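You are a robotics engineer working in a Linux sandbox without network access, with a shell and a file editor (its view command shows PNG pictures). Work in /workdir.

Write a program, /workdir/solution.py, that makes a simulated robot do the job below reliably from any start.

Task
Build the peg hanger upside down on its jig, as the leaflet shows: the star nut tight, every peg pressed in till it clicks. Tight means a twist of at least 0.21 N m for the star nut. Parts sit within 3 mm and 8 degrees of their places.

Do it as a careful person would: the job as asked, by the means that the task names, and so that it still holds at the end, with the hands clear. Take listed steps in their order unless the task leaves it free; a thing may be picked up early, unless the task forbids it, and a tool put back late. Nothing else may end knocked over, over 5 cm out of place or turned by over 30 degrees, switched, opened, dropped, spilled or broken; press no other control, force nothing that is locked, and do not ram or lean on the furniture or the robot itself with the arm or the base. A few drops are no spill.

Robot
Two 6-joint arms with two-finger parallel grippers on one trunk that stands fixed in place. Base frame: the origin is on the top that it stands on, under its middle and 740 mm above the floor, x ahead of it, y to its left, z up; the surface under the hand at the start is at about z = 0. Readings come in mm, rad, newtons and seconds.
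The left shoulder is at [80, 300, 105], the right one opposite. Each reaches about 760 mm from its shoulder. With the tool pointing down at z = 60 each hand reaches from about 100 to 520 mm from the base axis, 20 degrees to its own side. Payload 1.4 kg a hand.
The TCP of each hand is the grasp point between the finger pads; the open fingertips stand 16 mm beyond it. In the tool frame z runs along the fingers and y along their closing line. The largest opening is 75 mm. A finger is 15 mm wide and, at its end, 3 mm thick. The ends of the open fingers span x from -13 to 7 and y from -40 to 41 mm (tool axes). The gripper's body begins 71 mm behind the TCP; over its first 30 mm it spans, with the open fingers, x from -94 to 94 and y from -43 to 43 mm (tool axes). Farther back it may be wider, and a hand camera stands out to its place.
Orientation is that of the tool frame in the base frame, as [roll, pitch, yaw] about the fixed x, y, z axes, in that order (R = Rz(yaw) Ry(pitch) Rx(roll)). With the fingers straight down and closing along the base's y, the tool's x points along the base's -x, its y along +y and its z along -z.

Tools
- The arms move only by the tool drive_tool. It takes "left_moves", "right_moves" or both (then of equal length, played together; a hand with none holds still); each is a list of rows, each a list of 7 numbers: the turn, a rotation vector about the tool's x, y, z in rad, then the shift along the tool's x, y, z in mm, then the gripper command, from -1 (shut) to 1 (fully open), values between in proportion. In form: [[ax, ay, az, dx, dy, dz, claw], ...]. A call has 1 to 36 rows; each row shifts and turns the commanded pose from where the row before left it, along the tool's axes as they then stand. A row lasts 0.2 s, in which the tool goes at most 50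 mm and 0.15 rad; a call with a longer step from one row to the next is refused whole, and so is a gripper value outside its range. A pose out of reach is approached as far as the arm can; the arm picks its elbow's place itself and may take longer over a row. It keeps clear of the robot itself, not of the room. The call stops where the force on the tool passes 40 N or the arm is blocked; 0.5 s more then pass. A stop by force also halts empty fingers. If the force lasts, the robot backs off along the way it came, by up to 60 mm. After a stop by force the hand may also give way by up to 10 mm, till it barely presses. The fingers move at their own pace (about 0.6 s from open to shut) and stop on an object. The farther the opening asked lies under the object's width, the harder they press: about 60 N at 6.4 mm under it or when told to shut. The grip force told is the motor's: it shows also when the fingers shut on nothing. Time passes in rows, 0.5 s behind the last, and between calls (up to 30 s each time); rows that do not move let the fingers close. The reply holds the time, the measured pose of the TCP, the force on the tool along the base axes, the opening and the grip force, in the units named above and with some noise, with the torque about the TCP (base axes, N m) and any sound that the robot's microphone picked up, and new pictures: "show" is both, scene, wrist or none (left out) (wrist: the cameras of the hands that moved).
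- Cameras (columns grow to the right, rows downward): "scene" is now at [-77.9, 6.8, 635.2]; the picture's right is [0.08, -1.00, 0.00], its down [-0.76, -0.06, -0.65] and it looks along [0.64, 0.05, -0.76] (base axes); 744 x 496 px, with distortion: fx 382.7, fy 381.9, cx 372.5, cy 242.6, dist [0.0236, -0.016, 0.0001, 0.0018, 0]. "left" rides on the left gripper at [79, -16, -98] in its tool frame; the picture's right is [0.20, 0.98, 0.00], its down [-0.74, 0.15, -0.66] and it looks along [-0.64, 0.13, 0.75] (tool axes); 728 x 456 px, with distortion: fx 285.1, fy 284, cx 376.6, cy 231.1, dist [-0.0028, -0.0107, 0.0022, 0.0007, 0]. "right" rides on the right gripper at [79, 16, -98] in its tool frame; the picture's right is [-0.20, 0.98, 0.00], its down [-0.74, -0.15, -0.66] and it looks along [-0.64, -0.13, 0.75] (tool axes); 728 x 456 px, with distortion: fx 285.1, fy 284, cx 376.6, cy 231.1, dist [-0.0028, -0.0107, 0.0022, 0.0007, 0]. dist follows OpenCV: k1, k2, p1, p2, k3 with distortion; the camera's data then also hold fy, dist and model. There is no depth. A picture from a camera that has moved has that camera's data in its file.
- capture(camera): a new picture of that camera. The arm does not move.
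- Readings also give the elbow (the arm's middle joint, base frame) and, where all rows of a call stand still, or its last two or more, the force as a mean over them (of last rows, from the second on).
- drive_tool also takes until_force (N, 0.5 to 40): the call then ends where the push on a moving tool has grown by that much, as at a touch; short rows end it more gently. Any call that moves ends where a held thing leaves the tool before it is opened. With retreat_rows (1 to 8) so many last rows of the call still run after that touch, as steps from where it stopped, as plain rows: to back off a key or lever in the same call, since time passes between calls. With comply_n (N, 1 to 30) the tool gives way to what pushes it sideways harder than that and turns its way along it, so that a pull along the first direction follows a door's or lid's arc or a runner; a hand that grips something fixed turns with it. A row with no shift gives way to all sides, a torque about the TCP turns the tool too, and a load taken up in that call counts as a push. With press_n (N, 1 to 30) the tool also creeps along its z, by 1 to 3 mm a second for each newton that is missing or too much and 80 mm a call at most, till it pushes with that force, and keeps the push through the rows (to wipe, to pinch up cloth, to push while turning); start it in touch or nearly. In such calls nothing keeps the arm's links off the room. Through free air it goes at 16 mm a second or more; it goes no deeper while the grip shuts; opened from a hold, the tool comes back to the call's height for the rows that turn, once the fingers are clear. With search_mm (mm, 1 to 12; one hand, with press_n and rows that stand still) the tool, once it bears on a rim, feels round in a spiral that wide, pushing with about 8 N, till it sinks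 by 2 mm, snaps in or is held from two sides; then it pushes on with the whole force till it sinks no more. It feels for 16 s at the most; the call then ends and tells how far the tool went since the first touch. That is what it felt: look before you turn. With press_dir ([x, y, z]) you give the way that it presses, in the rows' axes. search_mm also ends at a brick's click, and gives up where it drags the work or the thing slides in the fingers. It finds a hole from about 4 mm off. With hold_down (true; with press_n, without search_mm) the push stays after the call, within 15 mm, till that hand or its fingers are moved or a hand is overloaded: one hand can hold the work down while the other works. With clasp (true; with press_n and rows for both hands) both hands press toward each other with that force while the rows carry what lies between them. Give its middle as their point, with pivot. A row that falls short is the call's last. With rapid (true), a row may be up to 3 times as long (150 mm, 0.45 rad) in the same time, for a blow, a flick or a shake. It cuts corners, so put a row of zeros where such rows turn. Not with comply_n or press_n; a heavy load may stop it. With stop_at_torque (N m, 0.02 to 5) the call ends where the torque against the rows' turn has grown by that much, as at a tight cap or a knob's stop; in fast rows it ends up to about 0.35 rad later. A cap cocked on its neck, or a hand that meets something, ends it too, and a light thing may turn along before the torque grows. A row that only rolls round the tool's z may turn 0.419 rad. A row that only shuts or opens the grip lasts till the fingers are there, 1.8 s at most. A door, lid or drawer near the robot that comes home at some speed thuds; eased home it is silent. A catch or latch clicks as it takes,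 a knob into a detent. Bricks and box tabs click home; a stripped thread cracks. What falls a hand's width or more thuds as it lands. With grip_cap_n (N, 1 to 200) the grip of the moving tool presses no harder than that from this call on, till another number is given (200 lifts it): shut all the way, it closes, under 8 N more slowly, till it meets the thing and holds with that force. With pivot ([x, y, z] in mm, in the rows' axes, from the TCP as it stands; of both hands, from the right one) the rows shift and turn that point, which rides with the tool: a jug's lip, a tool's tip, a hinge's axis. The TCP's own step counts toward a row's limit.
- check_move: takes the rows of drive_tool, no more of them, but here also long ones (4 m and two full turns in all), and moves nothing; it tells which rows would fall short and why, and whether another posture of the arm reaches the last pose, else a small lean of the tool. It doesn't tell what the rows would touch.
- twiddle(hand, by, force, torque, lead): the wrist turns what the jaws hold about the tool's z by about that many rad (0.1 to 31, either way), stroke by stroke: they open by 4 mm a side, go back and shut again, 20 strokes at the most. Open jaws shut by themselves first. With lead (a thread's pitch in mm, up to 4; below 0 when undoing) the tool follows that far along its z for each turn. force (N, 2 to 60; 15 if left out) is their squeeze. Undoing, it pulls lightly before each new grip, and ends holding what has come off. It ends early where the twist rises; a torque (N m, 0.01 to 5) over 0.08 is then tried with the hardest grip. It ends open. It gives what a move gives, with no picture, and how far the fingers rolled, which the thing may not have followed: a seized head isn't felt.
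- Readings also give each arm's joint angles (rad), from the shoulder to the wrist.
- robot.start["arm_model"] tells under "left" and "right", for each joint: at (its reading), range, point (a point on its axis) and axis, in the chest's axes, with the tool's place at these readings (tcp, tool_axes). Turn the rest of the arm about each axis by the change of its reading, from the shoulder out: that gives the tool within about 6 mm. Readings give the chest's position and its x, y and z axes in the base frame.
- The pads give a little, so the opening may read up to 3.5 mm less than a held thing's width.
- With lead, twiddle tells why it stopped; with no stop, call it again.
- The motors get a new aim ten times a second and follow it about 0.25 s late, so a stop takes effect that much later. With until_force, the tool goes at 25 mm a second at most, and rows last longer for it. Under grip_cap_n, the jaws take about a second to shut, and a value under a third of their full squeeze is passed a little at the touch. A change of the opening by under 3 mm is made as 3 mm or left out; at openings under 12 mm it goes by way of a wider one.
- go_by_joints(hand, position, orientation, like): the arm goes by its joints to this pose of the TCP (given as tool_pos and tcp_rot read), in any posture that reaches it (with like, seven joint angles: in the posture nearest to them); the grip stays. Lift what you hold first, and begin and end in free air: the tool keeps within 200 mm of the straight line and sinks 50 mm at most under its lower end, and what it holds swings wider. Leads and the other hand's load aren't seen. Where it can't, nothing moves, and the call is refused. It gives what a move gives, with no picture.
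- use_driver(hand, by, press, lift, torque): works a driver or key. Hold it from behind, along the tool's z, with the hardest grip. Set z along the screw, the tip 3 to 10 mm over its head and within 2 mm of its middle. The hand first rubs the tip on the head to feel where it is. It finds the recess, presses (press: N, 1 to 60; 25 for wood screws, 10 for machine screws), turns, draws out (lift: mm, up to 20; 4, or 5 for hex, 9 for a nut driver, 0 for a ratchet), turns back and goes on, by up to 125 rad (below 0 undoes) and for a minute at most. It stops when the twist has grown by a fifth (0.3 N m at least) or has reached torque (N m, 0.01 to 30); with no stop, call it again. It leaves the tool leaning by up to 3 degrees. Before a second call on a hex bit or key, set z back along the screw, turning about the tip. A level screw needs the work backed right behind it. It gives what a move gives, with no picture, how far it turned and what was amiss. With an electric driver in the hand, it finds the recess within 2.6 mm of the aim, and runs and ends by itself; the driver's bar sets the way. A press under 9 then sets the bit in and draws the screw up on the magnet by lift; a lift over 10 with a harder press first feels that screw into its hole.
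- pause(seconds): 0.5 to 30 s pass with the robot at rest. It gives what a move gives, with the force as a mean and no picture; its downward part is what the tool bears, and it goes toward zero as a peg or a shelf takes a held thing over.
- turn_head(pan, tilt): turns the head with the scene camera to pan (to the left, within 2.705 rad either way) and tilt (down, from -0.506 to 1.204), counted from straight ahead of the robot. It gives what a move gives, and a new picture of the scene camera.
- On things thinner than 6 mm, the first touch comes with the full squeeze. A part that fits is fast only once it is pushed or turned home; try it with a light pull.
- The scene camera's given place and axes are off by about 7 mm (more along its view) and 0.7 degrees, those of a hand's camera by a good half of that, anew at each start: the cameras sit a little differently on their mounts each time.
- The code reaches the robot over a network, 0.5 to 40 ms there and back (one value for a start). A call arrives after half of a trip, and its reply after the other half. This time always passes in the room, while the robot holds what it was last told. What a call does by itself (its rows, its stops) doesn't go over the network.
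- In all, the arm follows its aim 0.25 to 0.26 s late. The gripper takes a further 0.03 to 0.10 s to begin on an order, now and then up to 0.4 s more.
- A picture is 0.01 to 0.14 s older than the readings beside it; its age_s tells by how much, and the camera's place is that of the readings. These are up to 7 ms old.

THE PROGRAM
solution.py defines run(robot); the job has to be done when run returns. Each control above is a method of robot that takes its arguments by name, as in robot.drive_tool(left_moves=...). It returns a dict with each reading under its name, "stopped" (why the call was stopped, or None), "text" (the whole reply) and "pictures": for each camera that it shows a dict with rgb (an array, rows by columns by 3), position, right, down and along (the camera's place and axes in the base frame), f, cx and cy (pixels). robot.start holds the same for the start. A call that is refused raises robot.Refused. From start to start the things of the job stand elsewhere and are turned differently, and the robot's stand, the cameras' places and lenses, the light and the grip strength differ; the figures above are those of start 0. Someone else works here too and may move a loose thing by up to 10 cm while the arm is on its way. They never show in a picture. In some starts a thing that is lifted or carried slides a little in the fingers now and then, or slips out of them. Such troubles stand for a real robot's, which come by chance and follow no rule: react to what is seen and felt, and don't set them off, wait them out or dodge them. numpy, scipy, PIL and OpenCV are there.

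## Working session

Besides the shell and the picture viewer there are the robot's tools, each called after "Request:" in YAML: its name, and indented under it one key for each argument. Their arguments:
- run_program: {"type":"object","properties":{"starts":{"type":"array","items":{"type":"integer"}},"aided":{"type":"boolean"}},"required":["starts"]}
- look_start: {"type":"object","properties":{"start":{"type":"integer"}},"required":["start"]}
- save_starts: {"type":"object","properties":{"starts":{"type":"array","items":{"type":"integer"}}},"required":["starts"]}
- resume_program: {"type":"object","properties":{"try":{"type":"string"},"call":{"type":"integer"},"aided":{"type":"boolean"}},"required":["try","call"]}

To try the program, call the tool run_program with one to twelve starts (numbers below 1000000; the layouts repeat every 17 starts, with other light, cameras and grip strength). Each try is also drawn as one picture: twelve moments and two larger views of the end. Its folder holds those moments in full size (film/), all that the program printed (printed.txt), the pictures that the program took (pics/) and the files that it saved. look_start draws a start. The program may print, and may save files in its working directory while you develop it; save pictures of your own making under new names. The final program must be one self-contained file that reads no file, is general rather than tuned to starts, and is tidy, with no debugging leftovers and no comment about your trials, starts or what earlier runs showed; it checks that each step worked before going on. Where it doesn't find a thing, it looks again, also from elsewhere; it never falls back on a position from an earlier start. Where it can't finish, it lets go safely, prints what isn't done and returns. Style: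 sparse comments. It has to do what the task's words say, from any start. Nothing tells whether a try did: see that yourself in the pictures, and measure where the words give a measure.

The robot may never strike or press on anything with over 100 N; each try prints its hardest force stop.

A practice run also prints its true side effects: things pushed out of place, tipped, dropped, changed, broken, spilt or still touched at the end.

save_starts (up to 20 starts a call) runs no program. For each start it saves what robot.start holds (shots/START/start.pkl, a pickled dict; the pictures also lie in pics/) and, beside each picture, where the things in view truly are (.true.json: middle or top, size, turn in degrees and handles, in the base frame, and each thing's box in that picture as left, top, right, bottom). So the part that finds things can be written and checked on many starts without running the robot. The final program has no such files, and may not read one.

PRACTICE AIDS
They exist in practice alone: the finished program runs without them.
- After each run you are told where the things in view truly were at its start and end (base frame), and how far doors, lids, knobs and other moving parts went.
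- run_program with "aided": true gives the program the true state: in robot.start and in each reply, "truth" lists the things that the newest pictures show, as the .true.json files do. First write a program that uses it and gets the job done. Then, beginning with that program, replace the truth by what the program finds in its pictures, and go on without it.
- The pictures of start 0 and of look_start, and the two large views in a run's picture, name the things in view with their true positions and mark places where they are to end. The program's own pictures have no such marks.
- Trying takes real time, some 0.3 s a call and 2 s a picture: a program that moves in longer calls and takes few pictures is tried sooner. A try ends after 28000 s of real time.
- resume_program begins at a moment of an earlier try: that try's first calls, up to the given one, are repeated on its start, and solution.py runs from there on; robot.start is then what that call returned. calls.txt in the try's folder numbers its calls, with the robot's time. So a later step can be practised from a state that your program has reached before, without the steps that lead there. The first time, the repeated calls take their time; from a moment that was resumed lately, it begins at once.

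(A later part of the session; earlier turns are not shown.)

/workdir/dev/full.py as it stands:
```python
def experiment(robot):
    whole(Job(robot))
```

```bash
cd /workdir && cp -r src /tmp/src_029 && ./build.sh dev/full.py && cat dev/tr.sh dev/tf.sh dev/show.py dev/mock.py dev/surv.py
```

```text
#!/bin/bash
# tr.sh run [lo hi]
awk -F'[][]' -v lo=${2:-0} -v hi=${3:-99999} '$2>=lo && $2<=hi' /workdir/runs/$1/trace.txt | egrep -v "track miss|look#|settle|hold moved|^\[[0-9]+\] +\. " | cut -c1-${W:-230}
#!/bin/bash
awk -F'[][]' -v lo=${2:-0} -v hi=${3:-99999} '$2>=lo && $2<=hi' /workdir/runs/$1/trace.txt | cut -c1-${W:-200}
exec(open('/workdir/dev/vu.py').read())
# show.py run look[:kind[:half]] ...
L=looks(sys.argv[1]); ims=[]
for a in sys.argv[2:]:
    p=a.split(':'); v,B=unpack(L[int(p[0])])
    if len(p)==1: im=draw(v,B,1)
    else:
        kind=p[1].rstrip('*'); c=[b for b in B if b.kind.startswith(kind) and b.held==p[1].endswith('*')]
        b=min(c,key=lambda b:norm(b.in_camera(v)[:3,3])); half=int(p[2]) if len(p)>2 else 90
        im=around(v,B,apply(v.T@b.in_camera(v),b.shape.middle),half,max(2,round(300/half)))
    ims.append(im)
mont(ims,'/tmp/s.png',3 if len(ims)>4 else 2,640)
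exec(open('/workdir/dev/lay.py').read())
class Mock:
    class Refused(Exception): pass
    def __init__(s,n):
        s.start=shot(n); s.r={k:v for k,v in s.start.items()}; s.T={h:read_pose(s.r,h) for h in HANDS}; s.width=0; s.n=0; s.rows=0; s.looks=0
    def reply(s):
        s.n+=1; s.r=dict(s.r,text='',stopped=None)
        for h in HANDS: s.r[h+'_tool_pos']=s.T[h][:3,3].tolist(); s.r[h+'_tcp_rot']=Rotation.from_matrix(s.T[h][:3,:3]).as_euler('xyz').tolist()
        return s.r
    def drive_tool(s,**k):
        for h in HANDS:
            for row in k.get(h+'_moves',()):
                assert norm(np.array(row[3:6]))<=50 and norm(np.array(row[:3]))<=.15,row
                s.T[h]=nudged(s.T[h],np.r_[row[3:6],row[:3]]); s.rows+=1
                s.r[h+'_finger_gap']=s.width if row[6]<=-1 and 'grip_cap_n' in k else s.r[h+'_finger_gap'] if row[6]<=-1 else (row[6]+1)/2*75
        return s.reply()
    def pause(s,**k): return s.reply()
    def go_by_joints(s,**k): return s.reply()
class FB:
    support=1; seen=100
    def found(s,*a): return True
VERB=os.environ.get('V')
class MJ(Job):
    def get_ready(s):
        s.H,s.things=layout(s.s); s.calibration.x[[3,27]]=-2.3*DEG
        if s.jit:
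            rng=np.random.default_rng(s.jit); M=upright(*rng.normal(0,6,2),0,rng.normal(0,1)*DEG)
            for t in s.things: t.T=M@t.T
            for k in (0,24): s.calibration.x[k:k+6]+=rng.normal(0,1,6)*np.array([.6,.6,.6,1.5,1.5,1.5])*DEG
        s.all('stand')[0].state='loose'; s.holes=[(STEM_RADIUS[t.kind],(inv(s.all('stand')[0].T)@t.T)[:3,3]) for t in s.things if t.kind in PEG_HEIGHT]
        for arm in s.arms: s.park(arm)
        s.table=ConvexHull([t.middle[:2] for t in s.things]+[b[:2] for b in BASE.values()]).equations
        s.calibrated=list(s.arms); s.all('hub')[0].state='placed'; s.log=[]
    def look(s,arm,hold_slack=None):
        s.link.robot.looks+=1
        for t in s.things:
            if norm((t.T-arm.T)[:2,3])<260: t.checked=True
        return None,{t:FB() for t in s.things}
    def pick(s,arm,part,g):
        s.link.robot.width=g.width-1.5; s.log.append(f'{part.kind[0]}{arm.hand[0].upper()}{g.lean/DEG:.0f}')
        if VERB: print('pick',s.log[-1],part.T[:3,3])
        super().pick(arm,part,g)
    def drag(s,part,onward):
        a=part.T; r=super().drag(part,onward); s.log.append(f'DRAG{r}{(part.T-a)[:2,3].round()}'); return r
    def put_down(s,arm,T): s.log.append(f'PUT{T[:3,3].round()}t{tilt_of(T)/DEG:.0f}'); super().put_down(arm,T)
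    def feel_in(s,arm,T):
        s.hover(arm,T); s.dab(arm,T); arm.track(s.tool_for(arm,T,8.5 if arm.held.kind=='nut' else 0)); return s.height(arm,T)
    def find_mouth(s,arm,place):
        s.hover(arm,shifted(place(),[0,4,0])); s.hover(arm,place()); s.dab(arm,place()); return place()
    def press(s,arm,T,most): arm.track(s.tool_for(arm,T)); return True
    def tighten(s):
        s.link.robot.width=32
        for b in s.all('bar'): b.T=b.T@upright(0,0,0,2*DEG)
        super().tighten()
    def look_over(s):
        s.turn_hanger(2*DEG); s.link.robot.width=10; super().look_over(); s.log.append(f'askew {s.askew()/DEG:.2f}')
_i=Spanner.__init__
def _init(s,job): _i(s,job); job.log.append(f'[{s.arm.hand[0].upper()}{s.lean/DEG:.0f} {(s.first-s.last)/DEG:.0f}]')
Spanner.__init__=_init
Spanner.twist=lambda s,r:1. if s.height<0 else .1
if __name__=='__main__':
  for n in sys.argv[1:]:
    n,jit=map(int,(n+':0').split(':')[:2])
    t0=time.time(); r=Mock(n); job=MJ(r); job.s=n; job.jit=jit
    job.build(); job.finish(); print(n,jit,' '.join(job.log),'calls',r.n,'rows',r.rows,'looks',r.looks,'cpu',round(time.time()-t0),flush=True)
exec(open('/workdir/dev/vu.py').read())
# surv.py start... : offline survey on the saved head views
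class Rep:
    class Refused(Exception): pass
    def __init__(s,n): s.V=pickle.load(open(glob.glob(f'/workdir/runs/02[45]_start{n}/views.pkl')[0],'rb')); s.start=s.V[0]; s.used=0
    def turn_head(s,pan,tilt): s.used+=1; return s.V[1+[(0,.87),(.5,.87),(-.5,.87),(0,1.15),(1.,.95),(-1.,.95)].index((pan,tilt))]
ims=[]
for n in map(int,sys.argv[1:]):
    r=Rep(n); job=Job(r); t0=time.time(); job.find_jig(); job.survey(); tr=truth(n%17); out=[]
    for t in job.things:
        if t.kind in('bar','disc','nut'):
            name=name_of(t.kind); d=min(norm(np.array(x['centre'][:2])-t.middle[:2]) for x in tr if x['name']==name)
            out.append(f"{t.kind[0]}{'?' if t.state=='lost' else round(d)}"+(f'{t.middle[:2].round()}' if d>25 and t.state!='lost' else ''))
    L=job.all('leaflet')
    print(n,n%17,'views',r.used,*out,'leaf',*[(l.T[:2,3].round(),round(yaw_of(l.T)/DEG)) for l in L],round(time.time()-t0),flush=True)
    v=job.scene_view(r.V[1]['pictures']['scene']); job.align_scene(v)
    ims.append(draw(v,[Body(t.shape,t.T) for t in job.standing()],1,rot=False)[20:340,100:640])
mont(ims,'/tmp/s.png',3)
```

Request:
run_program:
  starts: [87,96,85,90]
  aided: true

```text
start 87: the program ran to its end; ended at 247 s after 158 calls; force stops 0; side effects: none; picture: runs/030_start87/film.png
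truly, at the start (base frame, mm): hanger arm middle [422.0, 352.0, 9.0], turned 6.0 degrees; hanger arm middle [261.0, 424.0, 9.0], turned -1.0 degrees; hanger arm middle [223.0, 468.0, 9.0], turned -178.0 degrees; hanger arm middle [307.0, 577.0, 9.0], turned 27.0 degrees; lock disc middle [475.0, 436.0, 9.0], turned -106.0 degrees; large yellow peg middle [163.0, -115.0, 43.0], turned -111.0 degrees; small red peg middle [182.0, -67.0, 34.0], turned -111.0 degrees; large yellow peg middle [230.0, -85.0, 43.0], turned -111.0 degrees; small red peg middle [144.0, -164.0, 34.0], turned -111.0 degrees; large yellow peg middle [279.0, -104.0, 43.0], turned -111.0 degrees; small red peg middle [212.0, -134.0, 34.0], turned -111.0 degrees; large yellow peg middle [241.0, -201.0, 43.0], turned -111.0 degrees; small red peg middle [260.0, -152.0, 34.0], turned -111.0 degrees; star nut middle [492.0, -132.0, 17.0], turned -81.0 degrees; green peg middle [193.0, -182.0, 39.0], turned -111.0 degrees; hanger hub middle [320.0, 150.0, 72.0], turned -45.0 degrees
truly, at the end (base frame, mm): hanger arm middle [422.0, 352.0, 9.0], turned 6.0 degrees; hanger arm middle [259.0, 87.0, 102.0], turned -135.0 degrees; hanger arm middle [223.0, 468.0, 9.0], turned -178.0 degrees; lock disc middle [475.0, 436.0, 9.0], turned -106.0 degrees; large yellow peg middle [163.0, -115.0, 43.0], turned -111.0 degrees; small red peg middle [182.0, -67.0, 34.0], turned -111.0 degrees; large yellow peg middle [230.0, -85.0, 43.0], turned -111.0 degrees; small red peg middle [144.0, -164.0, 34.0], turned -111.0 degrees; large yellow peg middle [279.0, -104.0, 43.0], turned -111.0 degrees; small red peg middle [212.0, -134.0, 34.0], turned -111.0 degrees; large yellow peg middle [241.0, -201.0,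 43.0], turned -111.0 degrees; small red peg middle [260.0, -152.0, 34.0], turned -111.0 degrees; star nut middle [492.0, -132.0, 17.0], turned -81.0 degrees; green peg middle [193.0, -182.0, 39.0], turned -111.0 degrees; hanger hub middle [321.0, 150.0, 72.0], turned -44.0 degrees; peg stand middle [212.0, -134.0, 8.0], turned -111.0 degrees
Trying again: the hanger arm is not where it seemed to be
Trying again: the hanger arm is not where it seemed to be
Trying again: no hand can get at the hanger arm
Trying again: no hand can get at the hanger arm
Trying again: no hand can get at the hanger arm
Trying again: no hand can get at the hanger arm
Trying again: no hand can get at the hanger arm
Trying again: no hand can get at the hanger arm
Trying again: no hand can get at the hanger arm
Trying again: no hand can get at the hanger arm
Trying again: no hand can get at the hanger arm
Trying again: no hand can get at the hanger arm
Trying again: no hand can get at the hanger arm
Not done: hanger arm, hanger arm, hanger arm, lock disc, star nut, tightening the star nut, yellow peg, yellow peg, yellow peg, yellow peg, red peg, red peg, red peg, red peg, green peg, setting the hanger square on its jig

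start 96: the program ran to its end; ended at 1271 s after 1175 calls; force stops 0; side effects: none; picture: runs/030_start96/film.png
truly, at the start (base frame, mm): hanger arm middle [326.0, 223.0, 9.0], turned -9.0 degrees; hanger arm middle [306.0, 289.0, 9.0], turned -11.0 degrees; hanger arm middle [215.0, 372.0, 9.0], turned -156.0 degrees; hanger arm middle [427.0, 439.0, 9.0], turned -14.0 degrees; lock disc middle [476.0, 241.0, 9.0], turned -97.0 degrees; large yellow peg middle [188.0, -249.0, 43.0], turned -127.0 degrees; small red peg middle [220.0, -208.0, 34.0], turned -127.0 degrees; large yellow peg middle [261.0, -239.0, 43.0], turned -127.0 degrees; small red peg middle [157.0, -291.0, 34.0], turned -127.0 degrees; large yellow peg middle [303.0, -271.0, 43.0], turned -127.0 degrees; small red peg middle [230.0, -281.0, 34.0], turned -127.0 degrees; large yellow peg middle [240.0, -354.0, 43.0], turned -127.0 degrees; small red peg middle [271.0, -312.0, 34.0], turned -127.0 degrees; star nut middle [442.0, -276.0, 17.0], turned -97.0 degrees; green peg middle [199.0, -322.0, 39.0], turned -127.0 degrees; peg stand middle [230.0, -281.0, 8.0], turned -127.0 degrees
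truly, at the end (base frame, mm): hanger arm middle [383.0, -12.0, 102.0], turned -45.0 degrees; hanger arm middle [258.0, -12.0, 102.0], turned -134.0 degrees; hanger arm middle [257.0, 114.0, 102.0], turned 135.0 degrees; hanger arm middle [383.0, 114.0, 102.0], turned 45.0 degrees; lock disc middle [321.0, 51.0, 116.0], turned -86.0 degrees; large yellow peg middle [384.0, 115.0, 139.0], turned -134.0 degrees; small red peg middle [426.0, -55.0, 130.0], turned -45.0 degrees; large yellow peg middle [384.0, -12.0, 139.0], turned -45.0 degrees; small red peg middle [427.0, 157.0, 131.0], turned 45.0 degrees; large yellow peg middle [257.0, 114.0, 139.0], turned -45.0 degrees; small red peg middle [214.0, 157.0, 130.0], turned -45.0 degrees; large yellow peg middle [257.0, -13.0, 139.0], turned -134.0 degrees; small red peg middle [215.0, -56.0, 131.0], turned -134.0 degrees; star nut middle [320.0, 51.0, 141.0], turned -67.0 degrees; green peg middle [321.0, 52.0, 182.0], turned -135.0 degrees; peg stand middle [230.0, -279.0, 8.0], turned -128.0 degrees
Trying again: the hanger arm is not where it was
Trying again: the lock disc does not go down on its seat
Trying again: the lock disc does not go down on its seat
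The peg hanger is built.

start 85: the program ran to its end; ended at 1118 s after 962 calls; force stops 1, the hardest at 40 N; side effects: none; picture: runs/030_start85/film.png
truly, at the start (base frame, mm): hanger arm middle [262.0, 235.0, 9.0], turned 8.0 degrees; hanger arm middle [332.0, 318.0, 9.0], turned 25.0 degrees; hanger arm middle [323.0, 397.0, 9.0], turned -178.0 degrees; hanger arm middle [254.0, 465.0, 9.0], turned -10.0 degrees; lock disc middle [459.0, 315.0, 9.0], turned -89.0 degrees; large yellow peg middle [167.0, -239.0, 43.0], turned -92.0 degrees; small red peg middle [169.0, -187.0, 34.0], turned -92.0 degrees; large yellow peg middle [221.0, -189.0, 43.0], turned -92.0 degrees; small red peg middle [165.0, -290.0, 34.0], turned -92.0 degrees; large yellow peg middle [273.0, -191.0, 43.0], turned -92.0 degrees; small red peg middle [219.0, -241.0, 34.0], turned -92.0 degrees; large yellow peg middle [269.0, -295.0, 43.0], turned -92.0 degrees; small red peg middle [271.0, -243.0, 34.0], turned -92.0 degrees; star nut middle [405.0, -138.0, 17.0], turned -66.0 degrees; green peg middle [217.0, -293.0, 39.0], turned -92.0 degrees; peg stand middle [219.0, -241.0, 8.0], turned -92.0 degrees
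truly, at the end (base frame, mm): hanger arm middle [258.0, -13.0, 102.0], turned -135.0 degrees; hanger arm middle [384.0, 112.0, 102.0], turned 44.0 degrees; hanger arm middle [259.0, 114.0, 102.0], turned 134.0 degrees; hanger arm middle [382.0, -13.0, 102.0], turned -45.0 degrees; lock disc middle [321.0, 51.0, 116.0], turned -119.0 degrees; large yellow peg middle [258.0, 115.0, 139.0], turned -45.0 degrees; small red peg middle [216.0, 158.0, 131.0], turned -46.0 degrees; large yellow peg middle [383.0, -14.0, 139.0], turned -45.0 degrees; small red peg middle [428.0, 155.0, 131.0], turned 46.0 degrees; large yellow peg middle [385.0, 113.0, 139.0], turned -137.0 degrees; small red peg middle [215.0, -56.0, 131.0], turned -134.0 degrees; large yellow peg middle [257.0, -13.0, 139.0], turned -135.0 degrees; small red peg middle [425.0, -57.0, 131.0], turned -45.0 degrees; star nut middle [321.0, 50.0, 141.0], turned -135.0 degrees; green peg middle [321.0, 51.0, 182.0], turned -135.0 degrees; peg stand middle [219.0, -241.0, 8.0], turned -93.0 degrees
Trying again: the right arm was stopped on its way
Trying again: out of the left arm's reach
Trying again: the right arm was stopped on its way
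Trying again: the right arm was stopped on its way
Trying again: out of the left arm's reach
The peg hanger is built.

start 90: the program ran to its end; ended at 1128 s after 1040 calls; force stops 0; side effects: none; picture: runs/030_start90/film.png
truly, at the start (base frame, mm): hanger arm middle [208.0, 150.0, 9.0], turned 3.0 degrees; hanger arm middle [216.0, 213.0, 9.0], turned -3.0 degrees; hanger arm middle [319.0, 277.0, 9.0], turned 174.0 degrees; hanger arm middle [338.0, 383.0, 9.0], turned 0.0 degrees; lock disc middle [454.0, 196.0, 9.0], turned -90.0 degrees; large yellow peg middle [250.0, -336.0, 43.0], turned -72.0 degrees; small red peg middle [234.0, -286.0, 34.0], turned -72.0 degrees; large yellow peg middle [284.0, -271.0, 43.0], turned -72.0 degrees; small red peg middle [265.0, -385.0, 34.0], turned -72.0 degrees; large yellow peg middle [333.0, -255.0, 43.0], turned -72.0 degrees; small red peg middle [299.0, -320.0, 34.0], turned -72.0 degrees; large yellow peg middle [365.0, -354.0, 43.0], turned -72.0 degrees; small red peg middle [349.0, -305.0, 34.0], turned -72.0 degrees; star nut middle [459.0, -256.0, 17.0], turned -108.0 degrees; green peg middle [315.0, -370.0, 39.0], turned -72.0 degrees; peg stand middle [299.0, -320.0, 8.0], turned -72.0 degrees
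truly, at the end (base frame, mm): hanger arm middle [383.0, 13.0, 102.0], turned 45.0 degrees; hanger arm middle [257.0, -111.0, 102.0], turned -135.0 degrees; hanger arm middle [258.0, 15.0, 102.0], turned 135.0 degrees; hanger arm middle [383.0, -113.0, 102.0], turned -45.0 degrees; lock disc middle [320.0, -49.0, 116.0], turned -139.0 degrees; large yellow peg middle [384.0, 14.0, 139.0], turned 46.0 degrees; small red peg middle [214.0, -155.0, 130.0], turned 45.0 degrees; large yellow peg middle [256.0, -112.0, 139.0], turned 45.0 degrees; small red peg middle [426.0, 57.0, 131.0], turned 46.0 degrees; large yellow peg middle [257.0, 15.0, 139.0], turned -45.0 degrees; small red peg middle [215.0, 58.0, 131.0], turned -45.0 degrees; large yellow peg middle [384.0, -113.0, 139.0], turned -45.0 degrees; small red peg middle [426.0, -156.0, 130.0], turned -44.0 degrees; star nut middle [320.0, -49.0, 141.0], turned -133.0 degrees; green peg middle [320.0, -50.0, 182.0], turned -46.0 degrees; peg stand middle [296.0, -321.0, 8.0], turned -73.0 degrees
Trying again: the hanger arm is not where it was
Trying again: the left arm was stopped on its way
Trying again: the left arm was stopped on its way
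Trying again: the red peg does not click in
The peg hanger is built.
```

```bash
cd /workdir && W=330 dev/tr.sh 030_start87 | head -60; echo; for s in 85 90 96; do echo == $s; W=260 dev/tr.sh 030_start$s | egrep -n "TROUBLE|out of reach|stopped|MAKE_WAY|DRAG|PUT|SEEK|force" | cut -d: -f2- | head -30; done
```

```text
[4] survey hub[334, 148, 0]45 jig[334, 148, 0]45 leaflet[566, 82, 0]4 stand[225, -135, 0]70 yellow[256, -202, 15]70 yellow[176, -117, 15]70 yellow[292, -104, 15]70 yellow[243, -86, 15]70 red[158, -166, 15]70 red[274, -153, 15]70 red[225, -135, 15]70 red[194, -68, 15]70 green[207, -184, 15]70 bar[338, 422, 0]180 bar[374, 344, 0]6
[11] calibrated right [-0.5  0.3  0.3 -0.9  0.9  2.6] [-1.8  3.4  1.1 -0.3 -0.1 -0.1] hub [325.2 150.2] 44.8
[19] calibrated left [ 2.3  0.3  0.7  4.2  0.1 -1.2] [-0.0  2.5  8.1  0.1  0.4 -0.1] hub [309.1 158.2] 46.7
[33] TROUBLE the hanger arm is not where it seemed to be
[33] SEEK bar[478, 734, 0]-137 
[74] seek ends None bar[342, 354, 0]8
[85] TROUBLE the hanger arm is not where it seemed to be
[85] SEEK bar[415, 629, 0]42 
[126] seek ends None bar[342, 354, 0]8
[126] PICK left bar[177, 429, 0]1 lean -10 w 16 at [36.1  0.0 19.5] heading 0 real 137
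[154]    feel_in left 0.7
[157]    seated bar [-1.0  1.0  0.6  0.4 -0.0  0.1]
[157] MAKE_WAY bar[338, 354, 0]8 
[157] DRAG bar[338, 354, 0]8 
[157] drag ends False bar[338, 354, 0]8
[157] TROUBLE no hand can get at the hanger arm
[157] MAKE_WAY bar[338, 354, 0]8 
[157] DRAG bar[338, 354, 0]8 
[157] drag ends False bar[338, 354, 0]8
[157] TROUBLE no hand can get at the hanger arm
[157] MAKE_WAY bar[338, 354, 0]8 
[157] DRAG bar[338, 354, 0]8 
[157] drag ends False bar[338, 354, 0]8
[157] TROUBLE no hand can get at the hanger arm
[157] MAKE_WAY bar[338, 354, 0]8 
[157] DRAG bar[338, 354, 0]8 
[157] drag ends False bar[338, 354, 0]8
[157] TROUBLE no hand can get at the hanger arm
[157] MAKE_WAY bar[338, 354, 0]8 
[157] DRAG bar[338, 354, 0]8 
[157] drag ends False bar[338, 354, 0]8
[157] TROUBLE no hand can get at the hanger arm
[157] MAKE_WAY bar[338, 354, 0]8 
[157] DRAG bar[338, 354, 0]8 
[157] drag ends False bar[338, 354, 0]8
[157] TROUBLE no hand can get at the hanger arm
[157] MAKE_WAY bar[338, 354, 0]8 
[157] DRAG bar[338, 354, 0]8 
[157] drag ends False bar[338, 354, 0]8
[157] TROUBLE no hand can get at the hanger arm
[157] MAKE_WAY bar[338, 354, 0]8 
[157] DRAG bar[338, 354, 0]8 
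[157] drag ends False bar[338, 354, 0]8
[157] TROUBLE no hand can get at the hanger arm
[157] MAKE_WAY bar[338, 354, 0]8 
[157] DRAG bar[338, 354, 0]8 
[157] drag ends False bar[338, 354, 0]8
[157] TROUBLE no hand can get at the hanger arm
[157] MAKE_WAY bar[338, 354, 0]8 
[157] DRAG bar[338, 354, 0]8 
[157] drag ends False bar[338, 354, 0]8
[157] TROUBLE no hand can get at the hanger arm
[157] MAKE_WAY bar[338, 354, 0]8 
[157] DRAG bar[338, 354, 0]8 
[157] drag ends False bar[338, 354, 0]8
[157] TROUBLE no hand can get at the hanger arm
[158]    ASSEMBLY end hu[ 0.3 -0.6  0.0]0.6 ba[-26.0  -1.1  94.3]0.3
[158] real 223

== 85
[586]     drive_tool stopped in row 1 (left hand): the force on the tool passed its limit at 40 N (the readings are from after the stop); the commanded pose is now the measured one ['heard: snap', 'stops so far: 1, the hardest at 40 N', 'stopped in row 1 (left
[653]     drive_tool None ["right hand out of reach, approached as far as the arm can: row 7 (row 7: the arm would meet the robot's body; short by 6.0 mm and 0.0 rad)", 'stops so far: 1, the hardest at 40 N']
[653] TROUBLE the right arm was stopped on its way
[663] TROUBLE out of the left arm's reach
[673]     drive_tool None ["right hand out of reach, approached as far as the arm can: row 1 (row 1: the arm would meet the robot's body; short by 3.0 mm and 0.0 rad)", 'stops so far: 1, the hardest at 40 N']
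[673] TROUBLE the right arm was stopped on its way
[682]     drive_tool None ["right hand out of reach, approached as far as the arm can: row 6 (row 6: the arm would meet the robot's body; short by 7.0 mm and 0.0 rad)", 'stops so far: 1, the hardest at 40 N']
[682] TROUBLE the right arm was stopped on its way
[696] TROUBLE out of the left arm's reach
== 90
[29] TROUBLE the hanger arm is not where it was
[29] SEEK bar[394, 265, 0]173 
[103]     drive_tool None ["left hand out of reach, approached as far as the arm can: row 4 (row 4: the arm would meet the robot's body; short by 6.0 mm and 0.0 rad)"]
[103] TROUBLE the left arm was stopped on its way
[112]     drive_tool None ["left hand out of reach, approached as far as the arm can: row 4 (row 4: the arm would meet the robot's body; short by 6.0 mm and 0.0 rad)"]
[112] TROUBLE the left arm was stopped on its way
[149] MAKE_WAY bar[165, 215, 0]-3 
[162] PUT DOWN [111.8 168.7   0.0] -90 0
[849] TROUBLE the red peg does not click in
== 96
[156] TROUBLE the hanger arm is not where it was
[156] SEEK bar[280, 397, 0]-157 
[237] TROUBLE the lock disc does not go down on its seat
[262] TROUBLE the lock disc does not go down on its seat
[922] MAKE_WAY red[158, -291, 15]51 
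[942] PUT DOWN [ 190.2 -250.3   15.0] 96 0
```

```bash
cd /workdir && W=600 dev/tf.sh 030_start87 0 126 | egrep -v "track miss|settle" | cut -c1-600; cat dev/vu.py | head -50
```

```text
[4] survey hub[334, 148, 0]45 jig[334, 148, 0]45 leaflet[566, 82, 0]4 stand[225, -135, 0]70 yellow[256, -202, 15]70 yellow[176, -117, 15]70 yellow[292, -104, 15]70 yellow[243, -86, 15]70 red[158, -166, 15]70 red[274, -153, 15]70 red[225, -135, 15]70 red[194, -68, 15]70 green[207, -184, 15]70 bar[338, 422, 0]180 bar[374, 344, 0]6 bar[523, 717, 0]-139 disc[489, 435, 0]5 nut[506, -132, 0]40 bar[456, 615, 0]40
[11] calibrated right [-0.5  0.3  0.3 -0.9  0.9  2.6] [-1.8  3.4  1.1 -0.3 -0.1 -0.1] hub [325.2 150.2] 44.8
[19] calibrated left [ 2.3  0.3  0.7  4.2  0.1 -1.2] [-0.0  2.5  8.1  0.1  0.4 -0.1] hub [309.1 158.2] 46.7
[22] look#0 l cam [-2.0 -1.2  0.5  0.0 -0.4 -0.3] ba:0.85/301 ba:0.87/186 ba:0.00/81 di:0.78/12 ba:0.00/71
[22]    . inspect True bar[175, 433, 0]0
[25] look#1 l cam [-0.4  0.8 -0.2 -0.1 -0.0 -0.0] ba:0.03/160 ba:0.04/198
[28] look#2 l cam [ 0.6 -0.3  0.3  0.0  0.0  0.1] ba:0.03/191
[29] look#3 l cam [ 0.5 -0.8  0.5  0.1  0.1  0.1] ba:0.02/288 ba:0.03/269
[32] look#4 l cam [-1.0  0.3  0.4  0.0 -0.0 -0.1] di:0.88/22 ba:0.00/242
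[33] look#5 l cam [-0.1 -0.2  0.1  0.0 -0.0 -0.0] ba:0.00/263 di:0.88/20 ba:0.00/236
[33]    . inspect False bar[478, 734, 0]-137
[33] TROUBLE the hanger arm is not where it seemed to be
[33] SEEK bar[478, 734, 0]-137 
[36] look#6 l cam [-0.2  0.4  0.1 -0.1 -0.0 -0.0] ba:0.03/96
[41] look#7 l cam [-0.5  0.1  0.4  0.0 -0.3 -0.2] ba:0.80/254 ba:0.88/134 ba:0.00/297 di:0.81/94 ba:0.00/53
[44] look#8 l cam [-0.3 -0.6  0.2  0.4 -0.2 -0.2] ba:0.80/308 ba:0.87/162 di:0.81/136 ba:0.04/34
[45] look#9 l cam [ 0.0 -0.0  0.0  0.1 -0.0 -0.0] ba:0.81/289 ba:0.87/167 ba:0.00/292 di:0.81/136 ba:0.02/36
[48] look#10 l cam [ 1.0  0.7  0.7 -0.1 -0.4 -0.5] ji:0.59/33 ba:0.77/171 ba:0.86/176 di:0.80/103 ba:0.00/79
[49] look#11 l cam [ 0.4  0.0  0.1  0.0 -0.1 -0.1] ji:0.65/34 ba:0.77/163 ba:0.86/177 ba:0.00/213 di:0.80/103 ba:0.00/75
[49]    . inspect False bar[203, 412, 0]-0
[54] look#12 r cam [ 0.7  4.4  2.2 -0.8  0.1  0.1] ba:0.27/287
[57] look#13 r cam [0.0 0.0 0.0 0.0 0.0 0.0] 
[58] look#14 r cam [ 0.7  4.1  2.6 -0.8  0.2 -0.2] ba:0.38/248
[61] look#15 r cam [0.0 0.0 0.0 0.0 0.0 0.0] 
[62] look#16 r cam [ 1.2  4.6  1.9 -0.7 -0.0  0.5] ba:0.29/234
[62]    . inspect False bar[775, -468, 0]92
[67] look#17 l cam [-0.7  0.6 -0.5 -0.1 -0.1 -0.3] ji:0.56/36 ba:0.82/222 ba:0.00/270 di:0.77/156 ba:0.00/72
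[70] look#18 l cam [-0.1 -0.1 -0.1  0.1 -0.0 -0.0] ba:0.79/85 ba:0.84/313 di:0.78/126
[71] look#19 l cam [-0.1 -0.0 -0.1  0.1 -0.1 -0.0] ba:0.79/85 ba:0.85/297 ba:0.50/289 di:0.77/126
[74] look#20 l cam [-0.3  0.6  0.2 -0.2  0.1 -0.1] hu:0.80/24 ji:0.70/88 ba:0.84/163 ba:0.84/163 di:0.80/162
[74]    . inspect True bar[342, 354, 0]8
[74] seek ends None bar[342, 354, 0]8
[77] look#21 l cam [-0.1  0.2 -0.0 -0.0 -0.0 -0.0] ba:0.02/133
[80] look#22 l cam [0.0 0.0 0.0 0.0 0.0 0.0] 
[81] look#23 l cam [ 0.1  0.1 -0.0 -0.0  0.0  0.0] ba:0.02/301
[84] look#24 l cam [ 0.1 -0.4 -0.0  0.1 -0.0 -0.0] di:0.14/24
[85] look#25 l cam [-0.3 -0.8 -0.0  0.2 -0.0 -0.1] di:0.23/28 ba:0.03/228
[85]    . inspect False bar[415, 629, 0]42
[85] TROUBLE the hanger arm is not where it seemed to be
[85] SEEK bar[415, 629, 0]42 
[88] look#26 l cam [0.0 0.0 0.0 0.0 0.0 0.0] 
[93] look#27 l cam [-0.6 -0.5 -0.1  0.2 -0.3  0.0] ba:0.83/249 ba:0.90/123 ba:0.90/123 di:0.81/100 ba:0.00/297
[96] look#28 l cam [-0.1 -0.5  0.3  0.2 -0.0 -0.0] ba:0.81/302 ba:0.86/167 ba:0.86/167 di:0.80/124
[97] look#29 l cam [ 0.0 -0.1  0.0  0.1 -0.0 -0.0] ba:0.81/289 ba:0.86/168 ba:0.86/168 di:0.79/124 ba:0.00/290
[100] look#30 l cam [-0.2  0.4  0.5 -0.2 -0.2 -0.4] ji:0.65/31 ba:0.75/179 ba:0.84/190 ba:0.84/190 di:0.81/100
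[101] look#31 l cam [-0.1  0.1  0.2  0.0 -0.0 -0.1] ji:0.67/32 ba:0.83/159 ba:0.85/190 ba:0.85/190 di:0.80/100 ba:0.00/220
[101]    . inspect False bar[205, 411, 0]-1
[106] look#32 r cam [ 0.5  3.7  1.2 -0.6  0.1  0.1] ba:0.27/265
[109] look#33 r cam [0.0 0.0 0.0 0.0 0.0 0.0] 
[110] look#34 r cam [ 0.4  3.5  2.4 -0.7  0.2 -0.2] ba:0.36/272
[113] look#35 r cam [0.0 0.0 0.0 0.0 0.0 0.0] 
[114] look#36 r cam [ 0.8  3.4  1.5 -0.5 -0.0  0.3] ba:0.25/253
[114]    . inspect False bar[765, -327, 0]-89
[119] look#37 l cam [-1.0  0.6  0.4 -0.2 -0.1 -0.1] ji:0.56/37 ba:0.83/229 ba:0.83/229 di:0.78/158 ba:0.00/262
[122] look#38 l cam [-0.1  0.2 -0.5  0.1 -0.1 -0.1] ba:0.82/88 ba:0.85/308 ba:0.85/308 di:0.77/124
[123] look#39 l cam [-0.1 -0.0 -0.2  0.1 -0.1 -0.0] ba:0.81/88 ba:0.85/294 ba:0.85/294 di:0.76/126 ba:0.50/290
[126] look#40 l cam [ 0.2  0.1 -0.1  0.0  0.2  0.0] hu:0.81/32 ji:0.68/89 ba:0.83/162 ba:0.83/162 di:0.80/159 ba:0.83/162
[126]    . inspect True bar[342, 354, 0]8
[126] seek ends None bar[342, 354, 0]8
[126] PICK left bar[177, 429, 0]1 lean -10 w 16 at [36.1  0.0 19.5] heading 0 real 137
import pickle,time,json,sys,glob,os
for f in sorted(glob.glob('/workdir/src/*.py')): exec(compile(open(f).read(),f,'exec'))
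np.set_printoptions(suppress=True, linewidth=170, precision=2)
def load(run): return pickle.load(open(f'/workdir/runs/{run}/log.pkl','rb'))
def shot(s): return pickle.load(open(f'/workdir/shots/{s}/start.pkl','rb'))
def truth(s):
    T={}
    for f in glob.glob(f'/workdir/shots/{s}/pics/*.true.json'):
        for t in json.load(open(f))['things']: T[(t['name'],tuple(t['centre']))]=t
    return list(T.values())
def draw(view,bodies,sc=3,box=None,rot=True,blockers=(),gamma=.75):
    im=cv2.resize((255*(view.rgb/255)**gamma).astype(np.uint8)[...,::-1],None,fx=sc,fy=sc,interpolation=cv2.INTER_CUBIC)
    pts=[]
    if len(bodies): solids=solids_seen(view,[*bodies,*blockers])
    for b in bodies:
        idx=visible_edges(view,b,solids)[0]
        uv=view.pixels(apply(b.in_camera(view),b.shape.points[idx])); pts.append(uv)
        for u,v in (uv+.5)*sc-.5: cv2.circle(im,(int(u*16),int(v*16)),14,(255,0,255),-1,cv2.LINE_AA,4)
    if box is not None:
        p=np.vstack([pts[i] for i in box])
        if len(p):
            lo=np.maximum(p.min(0)-15,0)*sc; hi=(p.max(0)+15)*sc
            im=im[int(lo[1]):int(hi[1]),int(lo[0]):int(hi[0])]
    return im[::-1,::-1].copy() if rot else im
def mont(ims,out,cols,W=None):
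    if W: ims=[cv2.resize(i,None,fx=min(W/i.shape[1],W*.75/i.shape[0]),fy=min(W/i.shape[1],W*.75/i.shape[0]),interpolation=cv2.INTER_AREA) for i in ims]
    H=max(i.shape[0] for i in ims); W=max(i.shape[1] for i in ims)
    ims=[cv2.copyMakeBorder(i,0,H-i.shape[0],0,W-i.shape[1],0) for i in ims]
    while len(ims)%cols: ims.append(np.zeros_like(ims[0]))
    cv2.imwrite(out,np.vstack([np.hstack(ims[i:i+cols]) for i in range(0,len(ims),cols)]))
def looks(run): return pickle.load(open(f'/workdir/runs/{run}/looks.pkl','rb'))
def unpack(L):
    v=View.__new__(View); v.rgb=L['rgb'].astype(np.float32); v.K=L['K']; v.dist=L['dist']; v.T=L['T']; v.expected=L['expected']; v.spread=L['spread']
    v.size=np.array(v.rgb.shape[1::-1]); v.hidden=np.unpackbits(L['hidden'])[:v.rgb.shape[0]*v.rgb.shape[1]].reshape(v.rgb.shape[:2])>0; v.maps={}
    B=[]
    for kind,state,T,exp,slack,held,sup,seen in L['bodies']:
        b=Body(SHAPES[kind],T,slack,held); b.expected=exp; b.kind=kind; b.state=state; b.seen=seen; b.support=sup; B.append(b)
    return v,B
def around(v,B,X,half,sc=5,marks=True):
    u,w=v.project(np.array(X,float)[None])[0]
    im=draw(v,B if marks else [],sc,rot=False)
    x0,y0=int(max(u-half,0)*sc),int(max(w-half*.75,0)*sc)
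    return im[y0:y0+int(1.5*half*sc),x0:x0+int(2*half*sc)][::-1,::-1].copy()
```

```bash
cd /workdir && cat src/c_vision.py
```

```text
# ---------------------------------------------------------------- pictures

def ramp(x, zero, one):
    return np.clip((x - zero) / (one - zero), 0, 1)


def colour_match(rgb, colour):
    """How well each colour (last axis, 0 to 255) fits a material, from 0 to 1."""
    hsv = cv2.cvtColor(np.asarray(rgb, np.float32).reshape(1, -1, 3), cv2.COLOR_RGB2HSV).reshape(rgb.shape)
    h, s, v = hsv[..., 0], hsv[..., 1], hsv[..., 2]

    def hue(middle, half, soft):
        return ramp(np.abs(wrap(h - middle, 360)), half + soft, half)
    if colour == 'teal':
        return hue(178, 12, 8) * ramp(s, .3, .5) * ramp(v, 12, 25)
    if colour == 'white':
        return ramp(s, .42, .28) * ramp(v, 45, 80)
    if colour == 'red':
        return hue(0, 12, 7) * ramp(s, .5, .62) * ramp(v, 25, 45)
    if colour == 'yellow':
        return hue(50, 8, 5) * ramp(s, .62, .75) * ramp(v, 30, 55)
    if colour == 'green':
        return hue(125, 28, 15) * ramp(s, .25, .4) * ramp(v, 15, 30)
    if colour == 'wood':
        return hue(27, 13, 10) * ramp(s, .2, .35)
    return ramp(v, 130, 70) * ramp(s * v, 45, 25)


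class View:
    """One picture, its lens, and the pose of its camera."""

    def __init__(self, picture):
        self.rgb = picture['rgb'].astype(np.float32)
        self.K = np.array([[picture['f'], 0, picture['cx']], [0, picture.get('fy', picture['f']), picture['cy']], [0, 0, 1]])
        self.dist = np.array(picture.get('dist', np.zeros(5)), float)
        axes = np.array([picture['right'], picture['down'], picture['along']]).T
        self.expect(pose(picture['position'], Rotation.from_matrix(axes).as_matrix()))
        self.size = np.array(self.rgb.shape[1::-1])
        self.hidden = np.zeros(self.rgb.shape[:2], bool)
        self.maps = {}

    def expect(self, T, spread=None):
        self.T, self.expected, self.spread = T, T, spread

    def colour(self, name):
        if name not in self.maps:
            self.maps[name] = colour_match(cv2.GaussianBlur(self.rgb, (0, 0), 0.7), name).astype(np.float32)
        return self.maps[name]

    def pixels(self, X):
        """Pixels of points given in the camera's axes."""
        z = np.maximum(X[..., 2], 1.)
        x, y = X[..., 0] / z, X[..., 1] / z
        k1, k2, p1, p2, k3 = self.dist
        r2 = np.minimum(x * x + y * y, 3.)
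        g = 1 + r2 * (k1 + r2 * (k2 + r2 * k3))
        u = x * g + 2 * p1 * x * y + p2 * (r2 + 2 * x * x)
        v = y * g + p1 * (r2 + 2 * y * y) + 2 * p2 * x * y
        return np.stack([u * self.K[0, 0] + self.K[0, 2], v * self.K[1, 1] + self.K[1, 2]], -1)

    def project(self, X):
        return self.pixels(apply(inv(self.T), X))

    def shows(self, uv, border=3):
        ok = np.all((uv > border) & (uv < self.size - 1 - border), -1)
        ij = np.clip(uv, 0, self.size - 1).round().astype(int)
        return ok & ~self.hidden[ij[..., 1], ij[..., 0]]

    def outline(self, hulls, grow=0):
        """The pixels that convex solids cover; their corners are given in the camera's axes."""
        mask = np.zeros(self.hidden.shape, np.uint8)
        for X in hulls:
            if X[:, 2].min() > 5:
                cv2.fillConvexPoly(mask, cv2.convexHull(np.round(self.pixels(X) * 8).astype(np.int32)), 1, shift=3)
        return cv2.dilate(mask, cv2.getStructuringElement(cv2.MORPH_ELLIPSE, (2 * grow + 1,) * 2)) > 0

    def covered_by(self, bodies, grow=0):
        return self.outline([apply(b.in_camera(self), X) for b in bodies for X in b.shape.hulls], grow)

    def hide_balls(self, balls):
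        mask = self.hidden.astype(np.uint8)
        for X, r in zip(apply(inv(self.T), balls[:, :3]), balls[:, 3]):
            if X[2] > r + 10 and norm(X[:2]) < 1.7 * X[2]:
                size = r * self.K[0, 0] * norm(X) / X[2] ** 2
                cv2.circle(mask, tuple(int(c) for c in self.pixels(X)), int(size) + 2, 1, -1)
        self.hidden = mask > 0


def sample(image, uv):
    uv = uv.astype(np.float32)
    return cv2.remap(image, uv[..., 0], uv[..., 1], cv2.INTER_LINEAR, borderMode=cv2.BORDER_REPLICATE)


# ---------------------------------------------------------------- fitting shapes to edges

def solids_seen(view, bodies):
    """The bodies' convex solids in the camera's axes: planes, centres and radii."""
    parts = []
    for body in bodies:
        C, (planes, centres, radii) = body.in_camera(view), body.shape.solids
        parts.append((planes @ inv(C), apply(C, centres), radii))
    return [np.concatenate(column) for column in zip(*parts)]


def unhidden(solids, X):
    planes, centres, radii = solids
    free, length = np.ones(len(X), bool), norm(X)
    d = X / length[:, None]
    along = d @ centres.T
    near = (np.sum(centres ** 2, 1) - along ** 2 < radii ** 2) & (along - radii < length[:, None]) & (along + radii > 0)
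    i, j = np.nonzero(near)
    if len(i):
        rate = np.einsum('nkc,nc->nk', planes[j, :, :3], d[i])
        t = -planes[j, :, 3] / np.where(np.abs(rate) < 1e-9, 1e-9, rate)
        enter = np.max(np.where(rate < -1e-9, t, 0), 1)
        leave = np.minimum(np.min(np.where(rate >= -1e-9, t, 1e9), 1), length[i])
        free[i[enter < leave]] = False
    return free


class Body:
    """A shape at a pose: in the room, or, if it is held, in the axes of that hand's camera.
    slack holds how far the pose may be off, along and about its own axes."""

    def __init__(self, shape, T, slack=None, held=False):
        self.shape, self.T, self.expected, self.held = shape, T, T, held
        self.slack = None if slack is None else np.array(slack, float)
        self.weight, self.support, self.seen, self.cov = shape.weight, 0., 0., None

    def found(self, least=15):
        return self.seen >= least and self.support > 0.5

    def in_camera(self, view):
        return self.T if self.held else inv(view.T) @ self.T


def visible_edges(view, body, solids):
    """Indices of the body's edge points that the picture should show, about 3 px apart."""
    e, C = body.shape, body.in_camera(view)
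    eye = inv(C)[:3, 3]
    sight = unit(eye - e.points)
    f1, f2 = np.sum(sight * e.normal1, 1), np.sum(sight * e.normal2, 1)
    outline = (f1 > 0) != (f2 > 0)
    narrow = (np.minimum(f1, f2) > 0) & (np.minimum(f1, f2) < 0.1)
    keep = np.where(e.smooth, outline, np.maximum(f1, f2) > 0.03) & ~(narrow & ~e.smooth & (e.inner == 0))
    across = norm(np.cross(sight, e.tangents))
    keep &= (across > 0.3) & (e.rank < across * e.spacing * view.K[0, 0] / norm(eye - e.points) / 3)
    idx = np.nonzero(keep)[0]
    X = apply(C, e.points[idx])
    shown = (X[:, 2] > 15) & view.shows(view.pixels(X))
    idx = idx[shown][unhidden(solids, X[shown])]
    return idx, outline[idx], (e.normal1 + e.normal2)[idx]


def edge_candidates(view, body, solids, reach):
    """For each visible edge point: its pixel, the direction across the edge, and the likely edges on that line."""
    idx, outline, out = visible_edges(view, body, solids)
    if len(idx) < 3:
        return None
    e, C = body.shape, body.in_camera(view)
    X = apply(C, e.points[idx])
    uv = view.pixels(X)
    along = unit(view.pixels(X + 0.1 * e.tangents[idx] @ C[:3, :3].T) - uv)
    n = along[:, ::-1] * [1, -1]
    rim = e.inner[idx] > 0
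    out = np.where(rim[:, None], e.normal2[idx], out)
    n *= np.where(np.sum((view.pixels(X + 0.1 * out @ C[:3, :3].T) - uv) * n, 1) < 0, -1, 1)[:, None]
    steps = np.arange(-reach - 3, reach + 4.)
    line = uv[:, None] + steps[:, None] * n[:, None]
    rgb = sum(sample(view.rgb, line + k * along[:, None]) for k in (-1, 0, 1)) / 3
    slope = (rgb[:, 2:] - rgb[:, :-2]) / 2
    grad = norm(slope)
    mid, low, high = grad[:, 2:-2], grad[:, 1:-3], grad[:, 3:-1]
    where = steps[3:-3] + np.clip(0.5 * (high - low) / np.maximum(2 * mid - low - high, 1e-6), -.5, .5)
    contrast = mid / (norm(rgb[:, 3:-3]) + 40)
    like = (mid >= low) * (mid > high) * contrast ** 2 / (contrast ** 2 + 0.025 ** 2)
    match = sample(view.colour(e.colour), line)
    inside, outside = np.maximum(match[:, :-6], match[:, 1:-5]), match[:, 6:]
    darker = slope[:, 2:-2].sum(-1) < 0
    like *= np.where(rim[:, None], (0.1 + 0.9 * inside) * darker,
                     np.where(outline[:, None], (0.03 + 0.97 * inside) * (1 - 0.6 * outside),
                              (0.1 + 0.9 * inside) * (0.3 + 0.7 * outside) * 0.6))
    like *= view.shows(line[:, 3:-3], 1)
    best = np.argsort(-like, 1)[:, :4]
    return dict(idx=idx, points=e.points[idx], uv=uv, n=n, weight=body.weight[idx],
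                where=np.take_along_axis(where, best, 1), like=np.take_along_axis(like, best, 1))


def edge_pull(view, body, c, sigma):
    """Residuals across the edges, their weights, and their slopes for the body's and the camera's pose."""
    C = body.in_camera(view)
    X = apply(C, c['points'])
    miss = c['where'] - np.sum((view.pixels(X) - c['uv']) * c['n'], 1)[:, None]
    w = c['like'] * np.exp(-0.5 * (miss / sigma) ** 2)
    total = w.sum(1)
    residual = (w * miss).sum(1) / np.maximum(total, 1e-9)
    g = c['n'] * view.K[0, 0] / X[:, 2:]
    g = np.c_[g, -np.sum(g * X[:, :2], 1) / X[:, 2]]
    own = g @ C[:3, :3]
    return residual, total / (total + 0.08), np.c_[own, np.cross(c['points'], own)], -np.c_[g, np.cross(X, g)]


def fit(view, bodies, reaches=(10, 5, 3), blockers=(), steady=False):
    """Moves the camera and the bodies, as far as their slack lets them, till the shapes lie on the picture's edges."""
    loose = [b for b in bodies if b.slack is not None]
    start = [view.T if steady else view.expected] + [b.expected for b in loose]
    priors = [np.eye(6) * 1e12 if steady else np.linalg.inv(view.spread)]
    priors += [np.diag(b.slack ** -2.) if b.slack.ndim == 1 else np.linalg.inv(b.slack) for b in loose]
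    size = 6 * len(start)
    for reach in reaches:
        solids = solids_seen(view, [*bodies, *blockers])
        found = [(b, edge_candidates(view, b, solids, reach)) for b in bodies]
        for sigma in np.geomspace(reach * 0.6, max(reach * 0.2, 0.6), 5):
            H, rhs = np.zeros((size, size)), np.zeros(size)
            for b, c in found:
                if c is None:
                    b.support = b.seen = 0.
                    continue
                residual, w, own, camera = edge_pull(view, b, c, sigma)
                b.seen, b.support = c['weight'].sum(), np.average(w, weights=c['weight'])
                J = np.zeros((len(w), size))
                if not b.held:
                    J[:, :6] = camera
                if b.slack is not None:
                    k = 6 + 6 * loose.index(b)
                    J[:, k:k + 6] = own
                w = w * c['weight'] / (0.5 + sigma) ** 2
                H += J.T @ (J * w[:, None])
                rhs += J.T @ (w * residual)
            for k, thing in enumerate([view] + loose):
                s = slice(6 * k, 6 * k + 6)
                H[s, s] += priors[k]
                rhs[s] -= priors[k] @ offset(start[k], thing.T)
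            cov = np.linalg.inv(H)
            step = cov @ rhs
            for k, thing in list(enumerate([view] + loose))[steady:]:
                thing.T = nudged(thing.T, step[6 * k:6 * k + 6])
                thing.cov = cov[6 * k:6 * k + 6, 6 * k:6 * k + 6]
    return sum(b.support * b.seen for b in bodies)


# ---------------------------------------------------------------- searching a picture

UNSEEN = 0.3


def centre_on_colour(view, body, within=14.):
    """Shifts a body on its level to where its outline best fits a patch of its colour."""
    inside = view.covered_by([body])
    rim = view.covered_by([body], 4) & ~inside
    middle = apply(body.T, body.shape.middle)
    slopes = (view.project(middle + np.eye(3)[:2]) - view.project(middle)).T
    reach = int(np.abs(slopes).max() * within) + 1
    if inside.any() and rim.any() and reach < 60:
        image = np.pad(np.where(view.hidden, UNSEEN, view.colour(body.shape.colour)), reach, constant_values=UNSEEN)
        pattern = inside / inside.sum() - rim / rim.sum()
        best = cv2.minMaxLoc(cv2.matchTemplate(image.astype(np.float32), pattern.astype(np.float32), cv2.TM_CCORR))[3]
        shift = np.linalg.lstsq(slopes, np.subtract(best, reach), rcond=.05)[0]
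        body.T = body.expected = shifted(body.T, np.r_[shift, 0])


def pattern_scores(view, image, inside, outside, places, yaws, strict=1.):
    """How much more of the image's colour lies at the inside points than at the outside ones, by place and yaw."""
    image = np.where(view.hidden, UNSEEN, image).astype(np.float32)
    points, to_camera = np.vstack([inside, outside]), inv(view.T)
    origins = apply(to_camera, places).astype(np.float32)[:, None]
    scores = np.zeros((len(places), len(yaws)))
    for k, yaw in enumerate(yaws):
        uv = view.pixels(origins + (points @ (to_camera[:3, :3] @ rz(yaw)).T).astype(np.float32)).astype(np.float32)
        value = cv2.remap(image, uv[..., 0], uv[..., 1], cv2.INTER_LINEAR, borderValue=UNSEEN)
        scores[:, k] = value[:, :len(inside)].mean(1) - ramp(value[:, len(inside):], UNSEEN, 1).sum(1) * strict / max(len(outside), 1)
    return scores


def grid_round(near, within, pitch, z):
    steps = np.arange(-within, within + 1., pitch)
    return at_level(np.stack(np.meshgrid(steps, steps), -1).reshape(-1, 2) + near[:2], z)


def coloured_places(view, image, z, pitch, near, within):
    """Grid points at height z whose pixels have the colour."""
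    X = grid_round(near, within, pitch, z)
    C = apply(inv(view.T), X)
    uv = view.pixels(C)
    keep = (C[:, 2] > 30) & (norm(C[:, :2]) < 1.7 * C[:, 2]) & view.shows(uv)
    keep &= (np.min([norm(X - base) for base in BASE.values()], 0) < REACH) & (X[:, 0] > 0) & (norm(X[:, :2]) > 80)
    X, ij = X[keep], uv[keep].round().astype(int)
    X = X[image[ij[:, 1], ij[:, 0]] > 0.4]
    return X[::1 + len(X) // 12000]


def best_places(scores, places, yaws, spacing, count, least):
    top, found = scores.max(1), []
    while len(found) < count and len(top) and top.max() > least:
        i = top.argmax()
        found.append((upright(*places[i], yaws[scores[i].argmax()]), top[i]))
        top[norm(places - places[i]) < spacing] = -1
    return found


def search(view, image, shape, rest, near, within, count, yaws):
    """Likely poses of a shape that lies as in the pose rest, but anywhere and at any of the yaws."""
    corners = apply(rest, shape.corners)
    low, high = corners.min(0), corners.max(0)
    middle = (low + high) / 2
    hull = corners[ConvexHull(corners[:, :2]).vertices, :2] - middle[:2]
    ends = np.roll(hull, -1, 0)
    run = np.r_[0, np.cumsum(norm(ends - hull))]
    at = np.linspace(0, run[-1], 24, endpoint=False)
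    rim = np.stack([np.interp(at, run, np.r_[hull[:, k], hull[0, k]]) for k in (0, 1)], 1)
    away = unit(np.roll(rim, -1, 0) - np.roll(rim, 1, 0))[:, ::-1] * [1, -1]
    narrow = (high - low)[:2].min()
    level = low[2] + min(high[2] - low[2], 22) * .55
    inside = at_level(np.vstack([rim - away * min(.3 * narrow, 6), rim[::3] / 2]), 0)
    outside = at_level(rim + away * (4 + (high[2] - low[2]) * .5 if high[2] - low[2] < 35 else 14), 0)
    places = coloured_places(view, image, level, 3., near, within)
    if not len(places):
        return []
    scores = pattern_scores(view, image, inside, outside, places, yaws, 2)
    origin = pose(-np.r_[middle[:2], level]) @ rest
    return [T @ origin for T, _ in best_places(scores, places, yaws, max(narrow * .7, 12), count, .38)]
```

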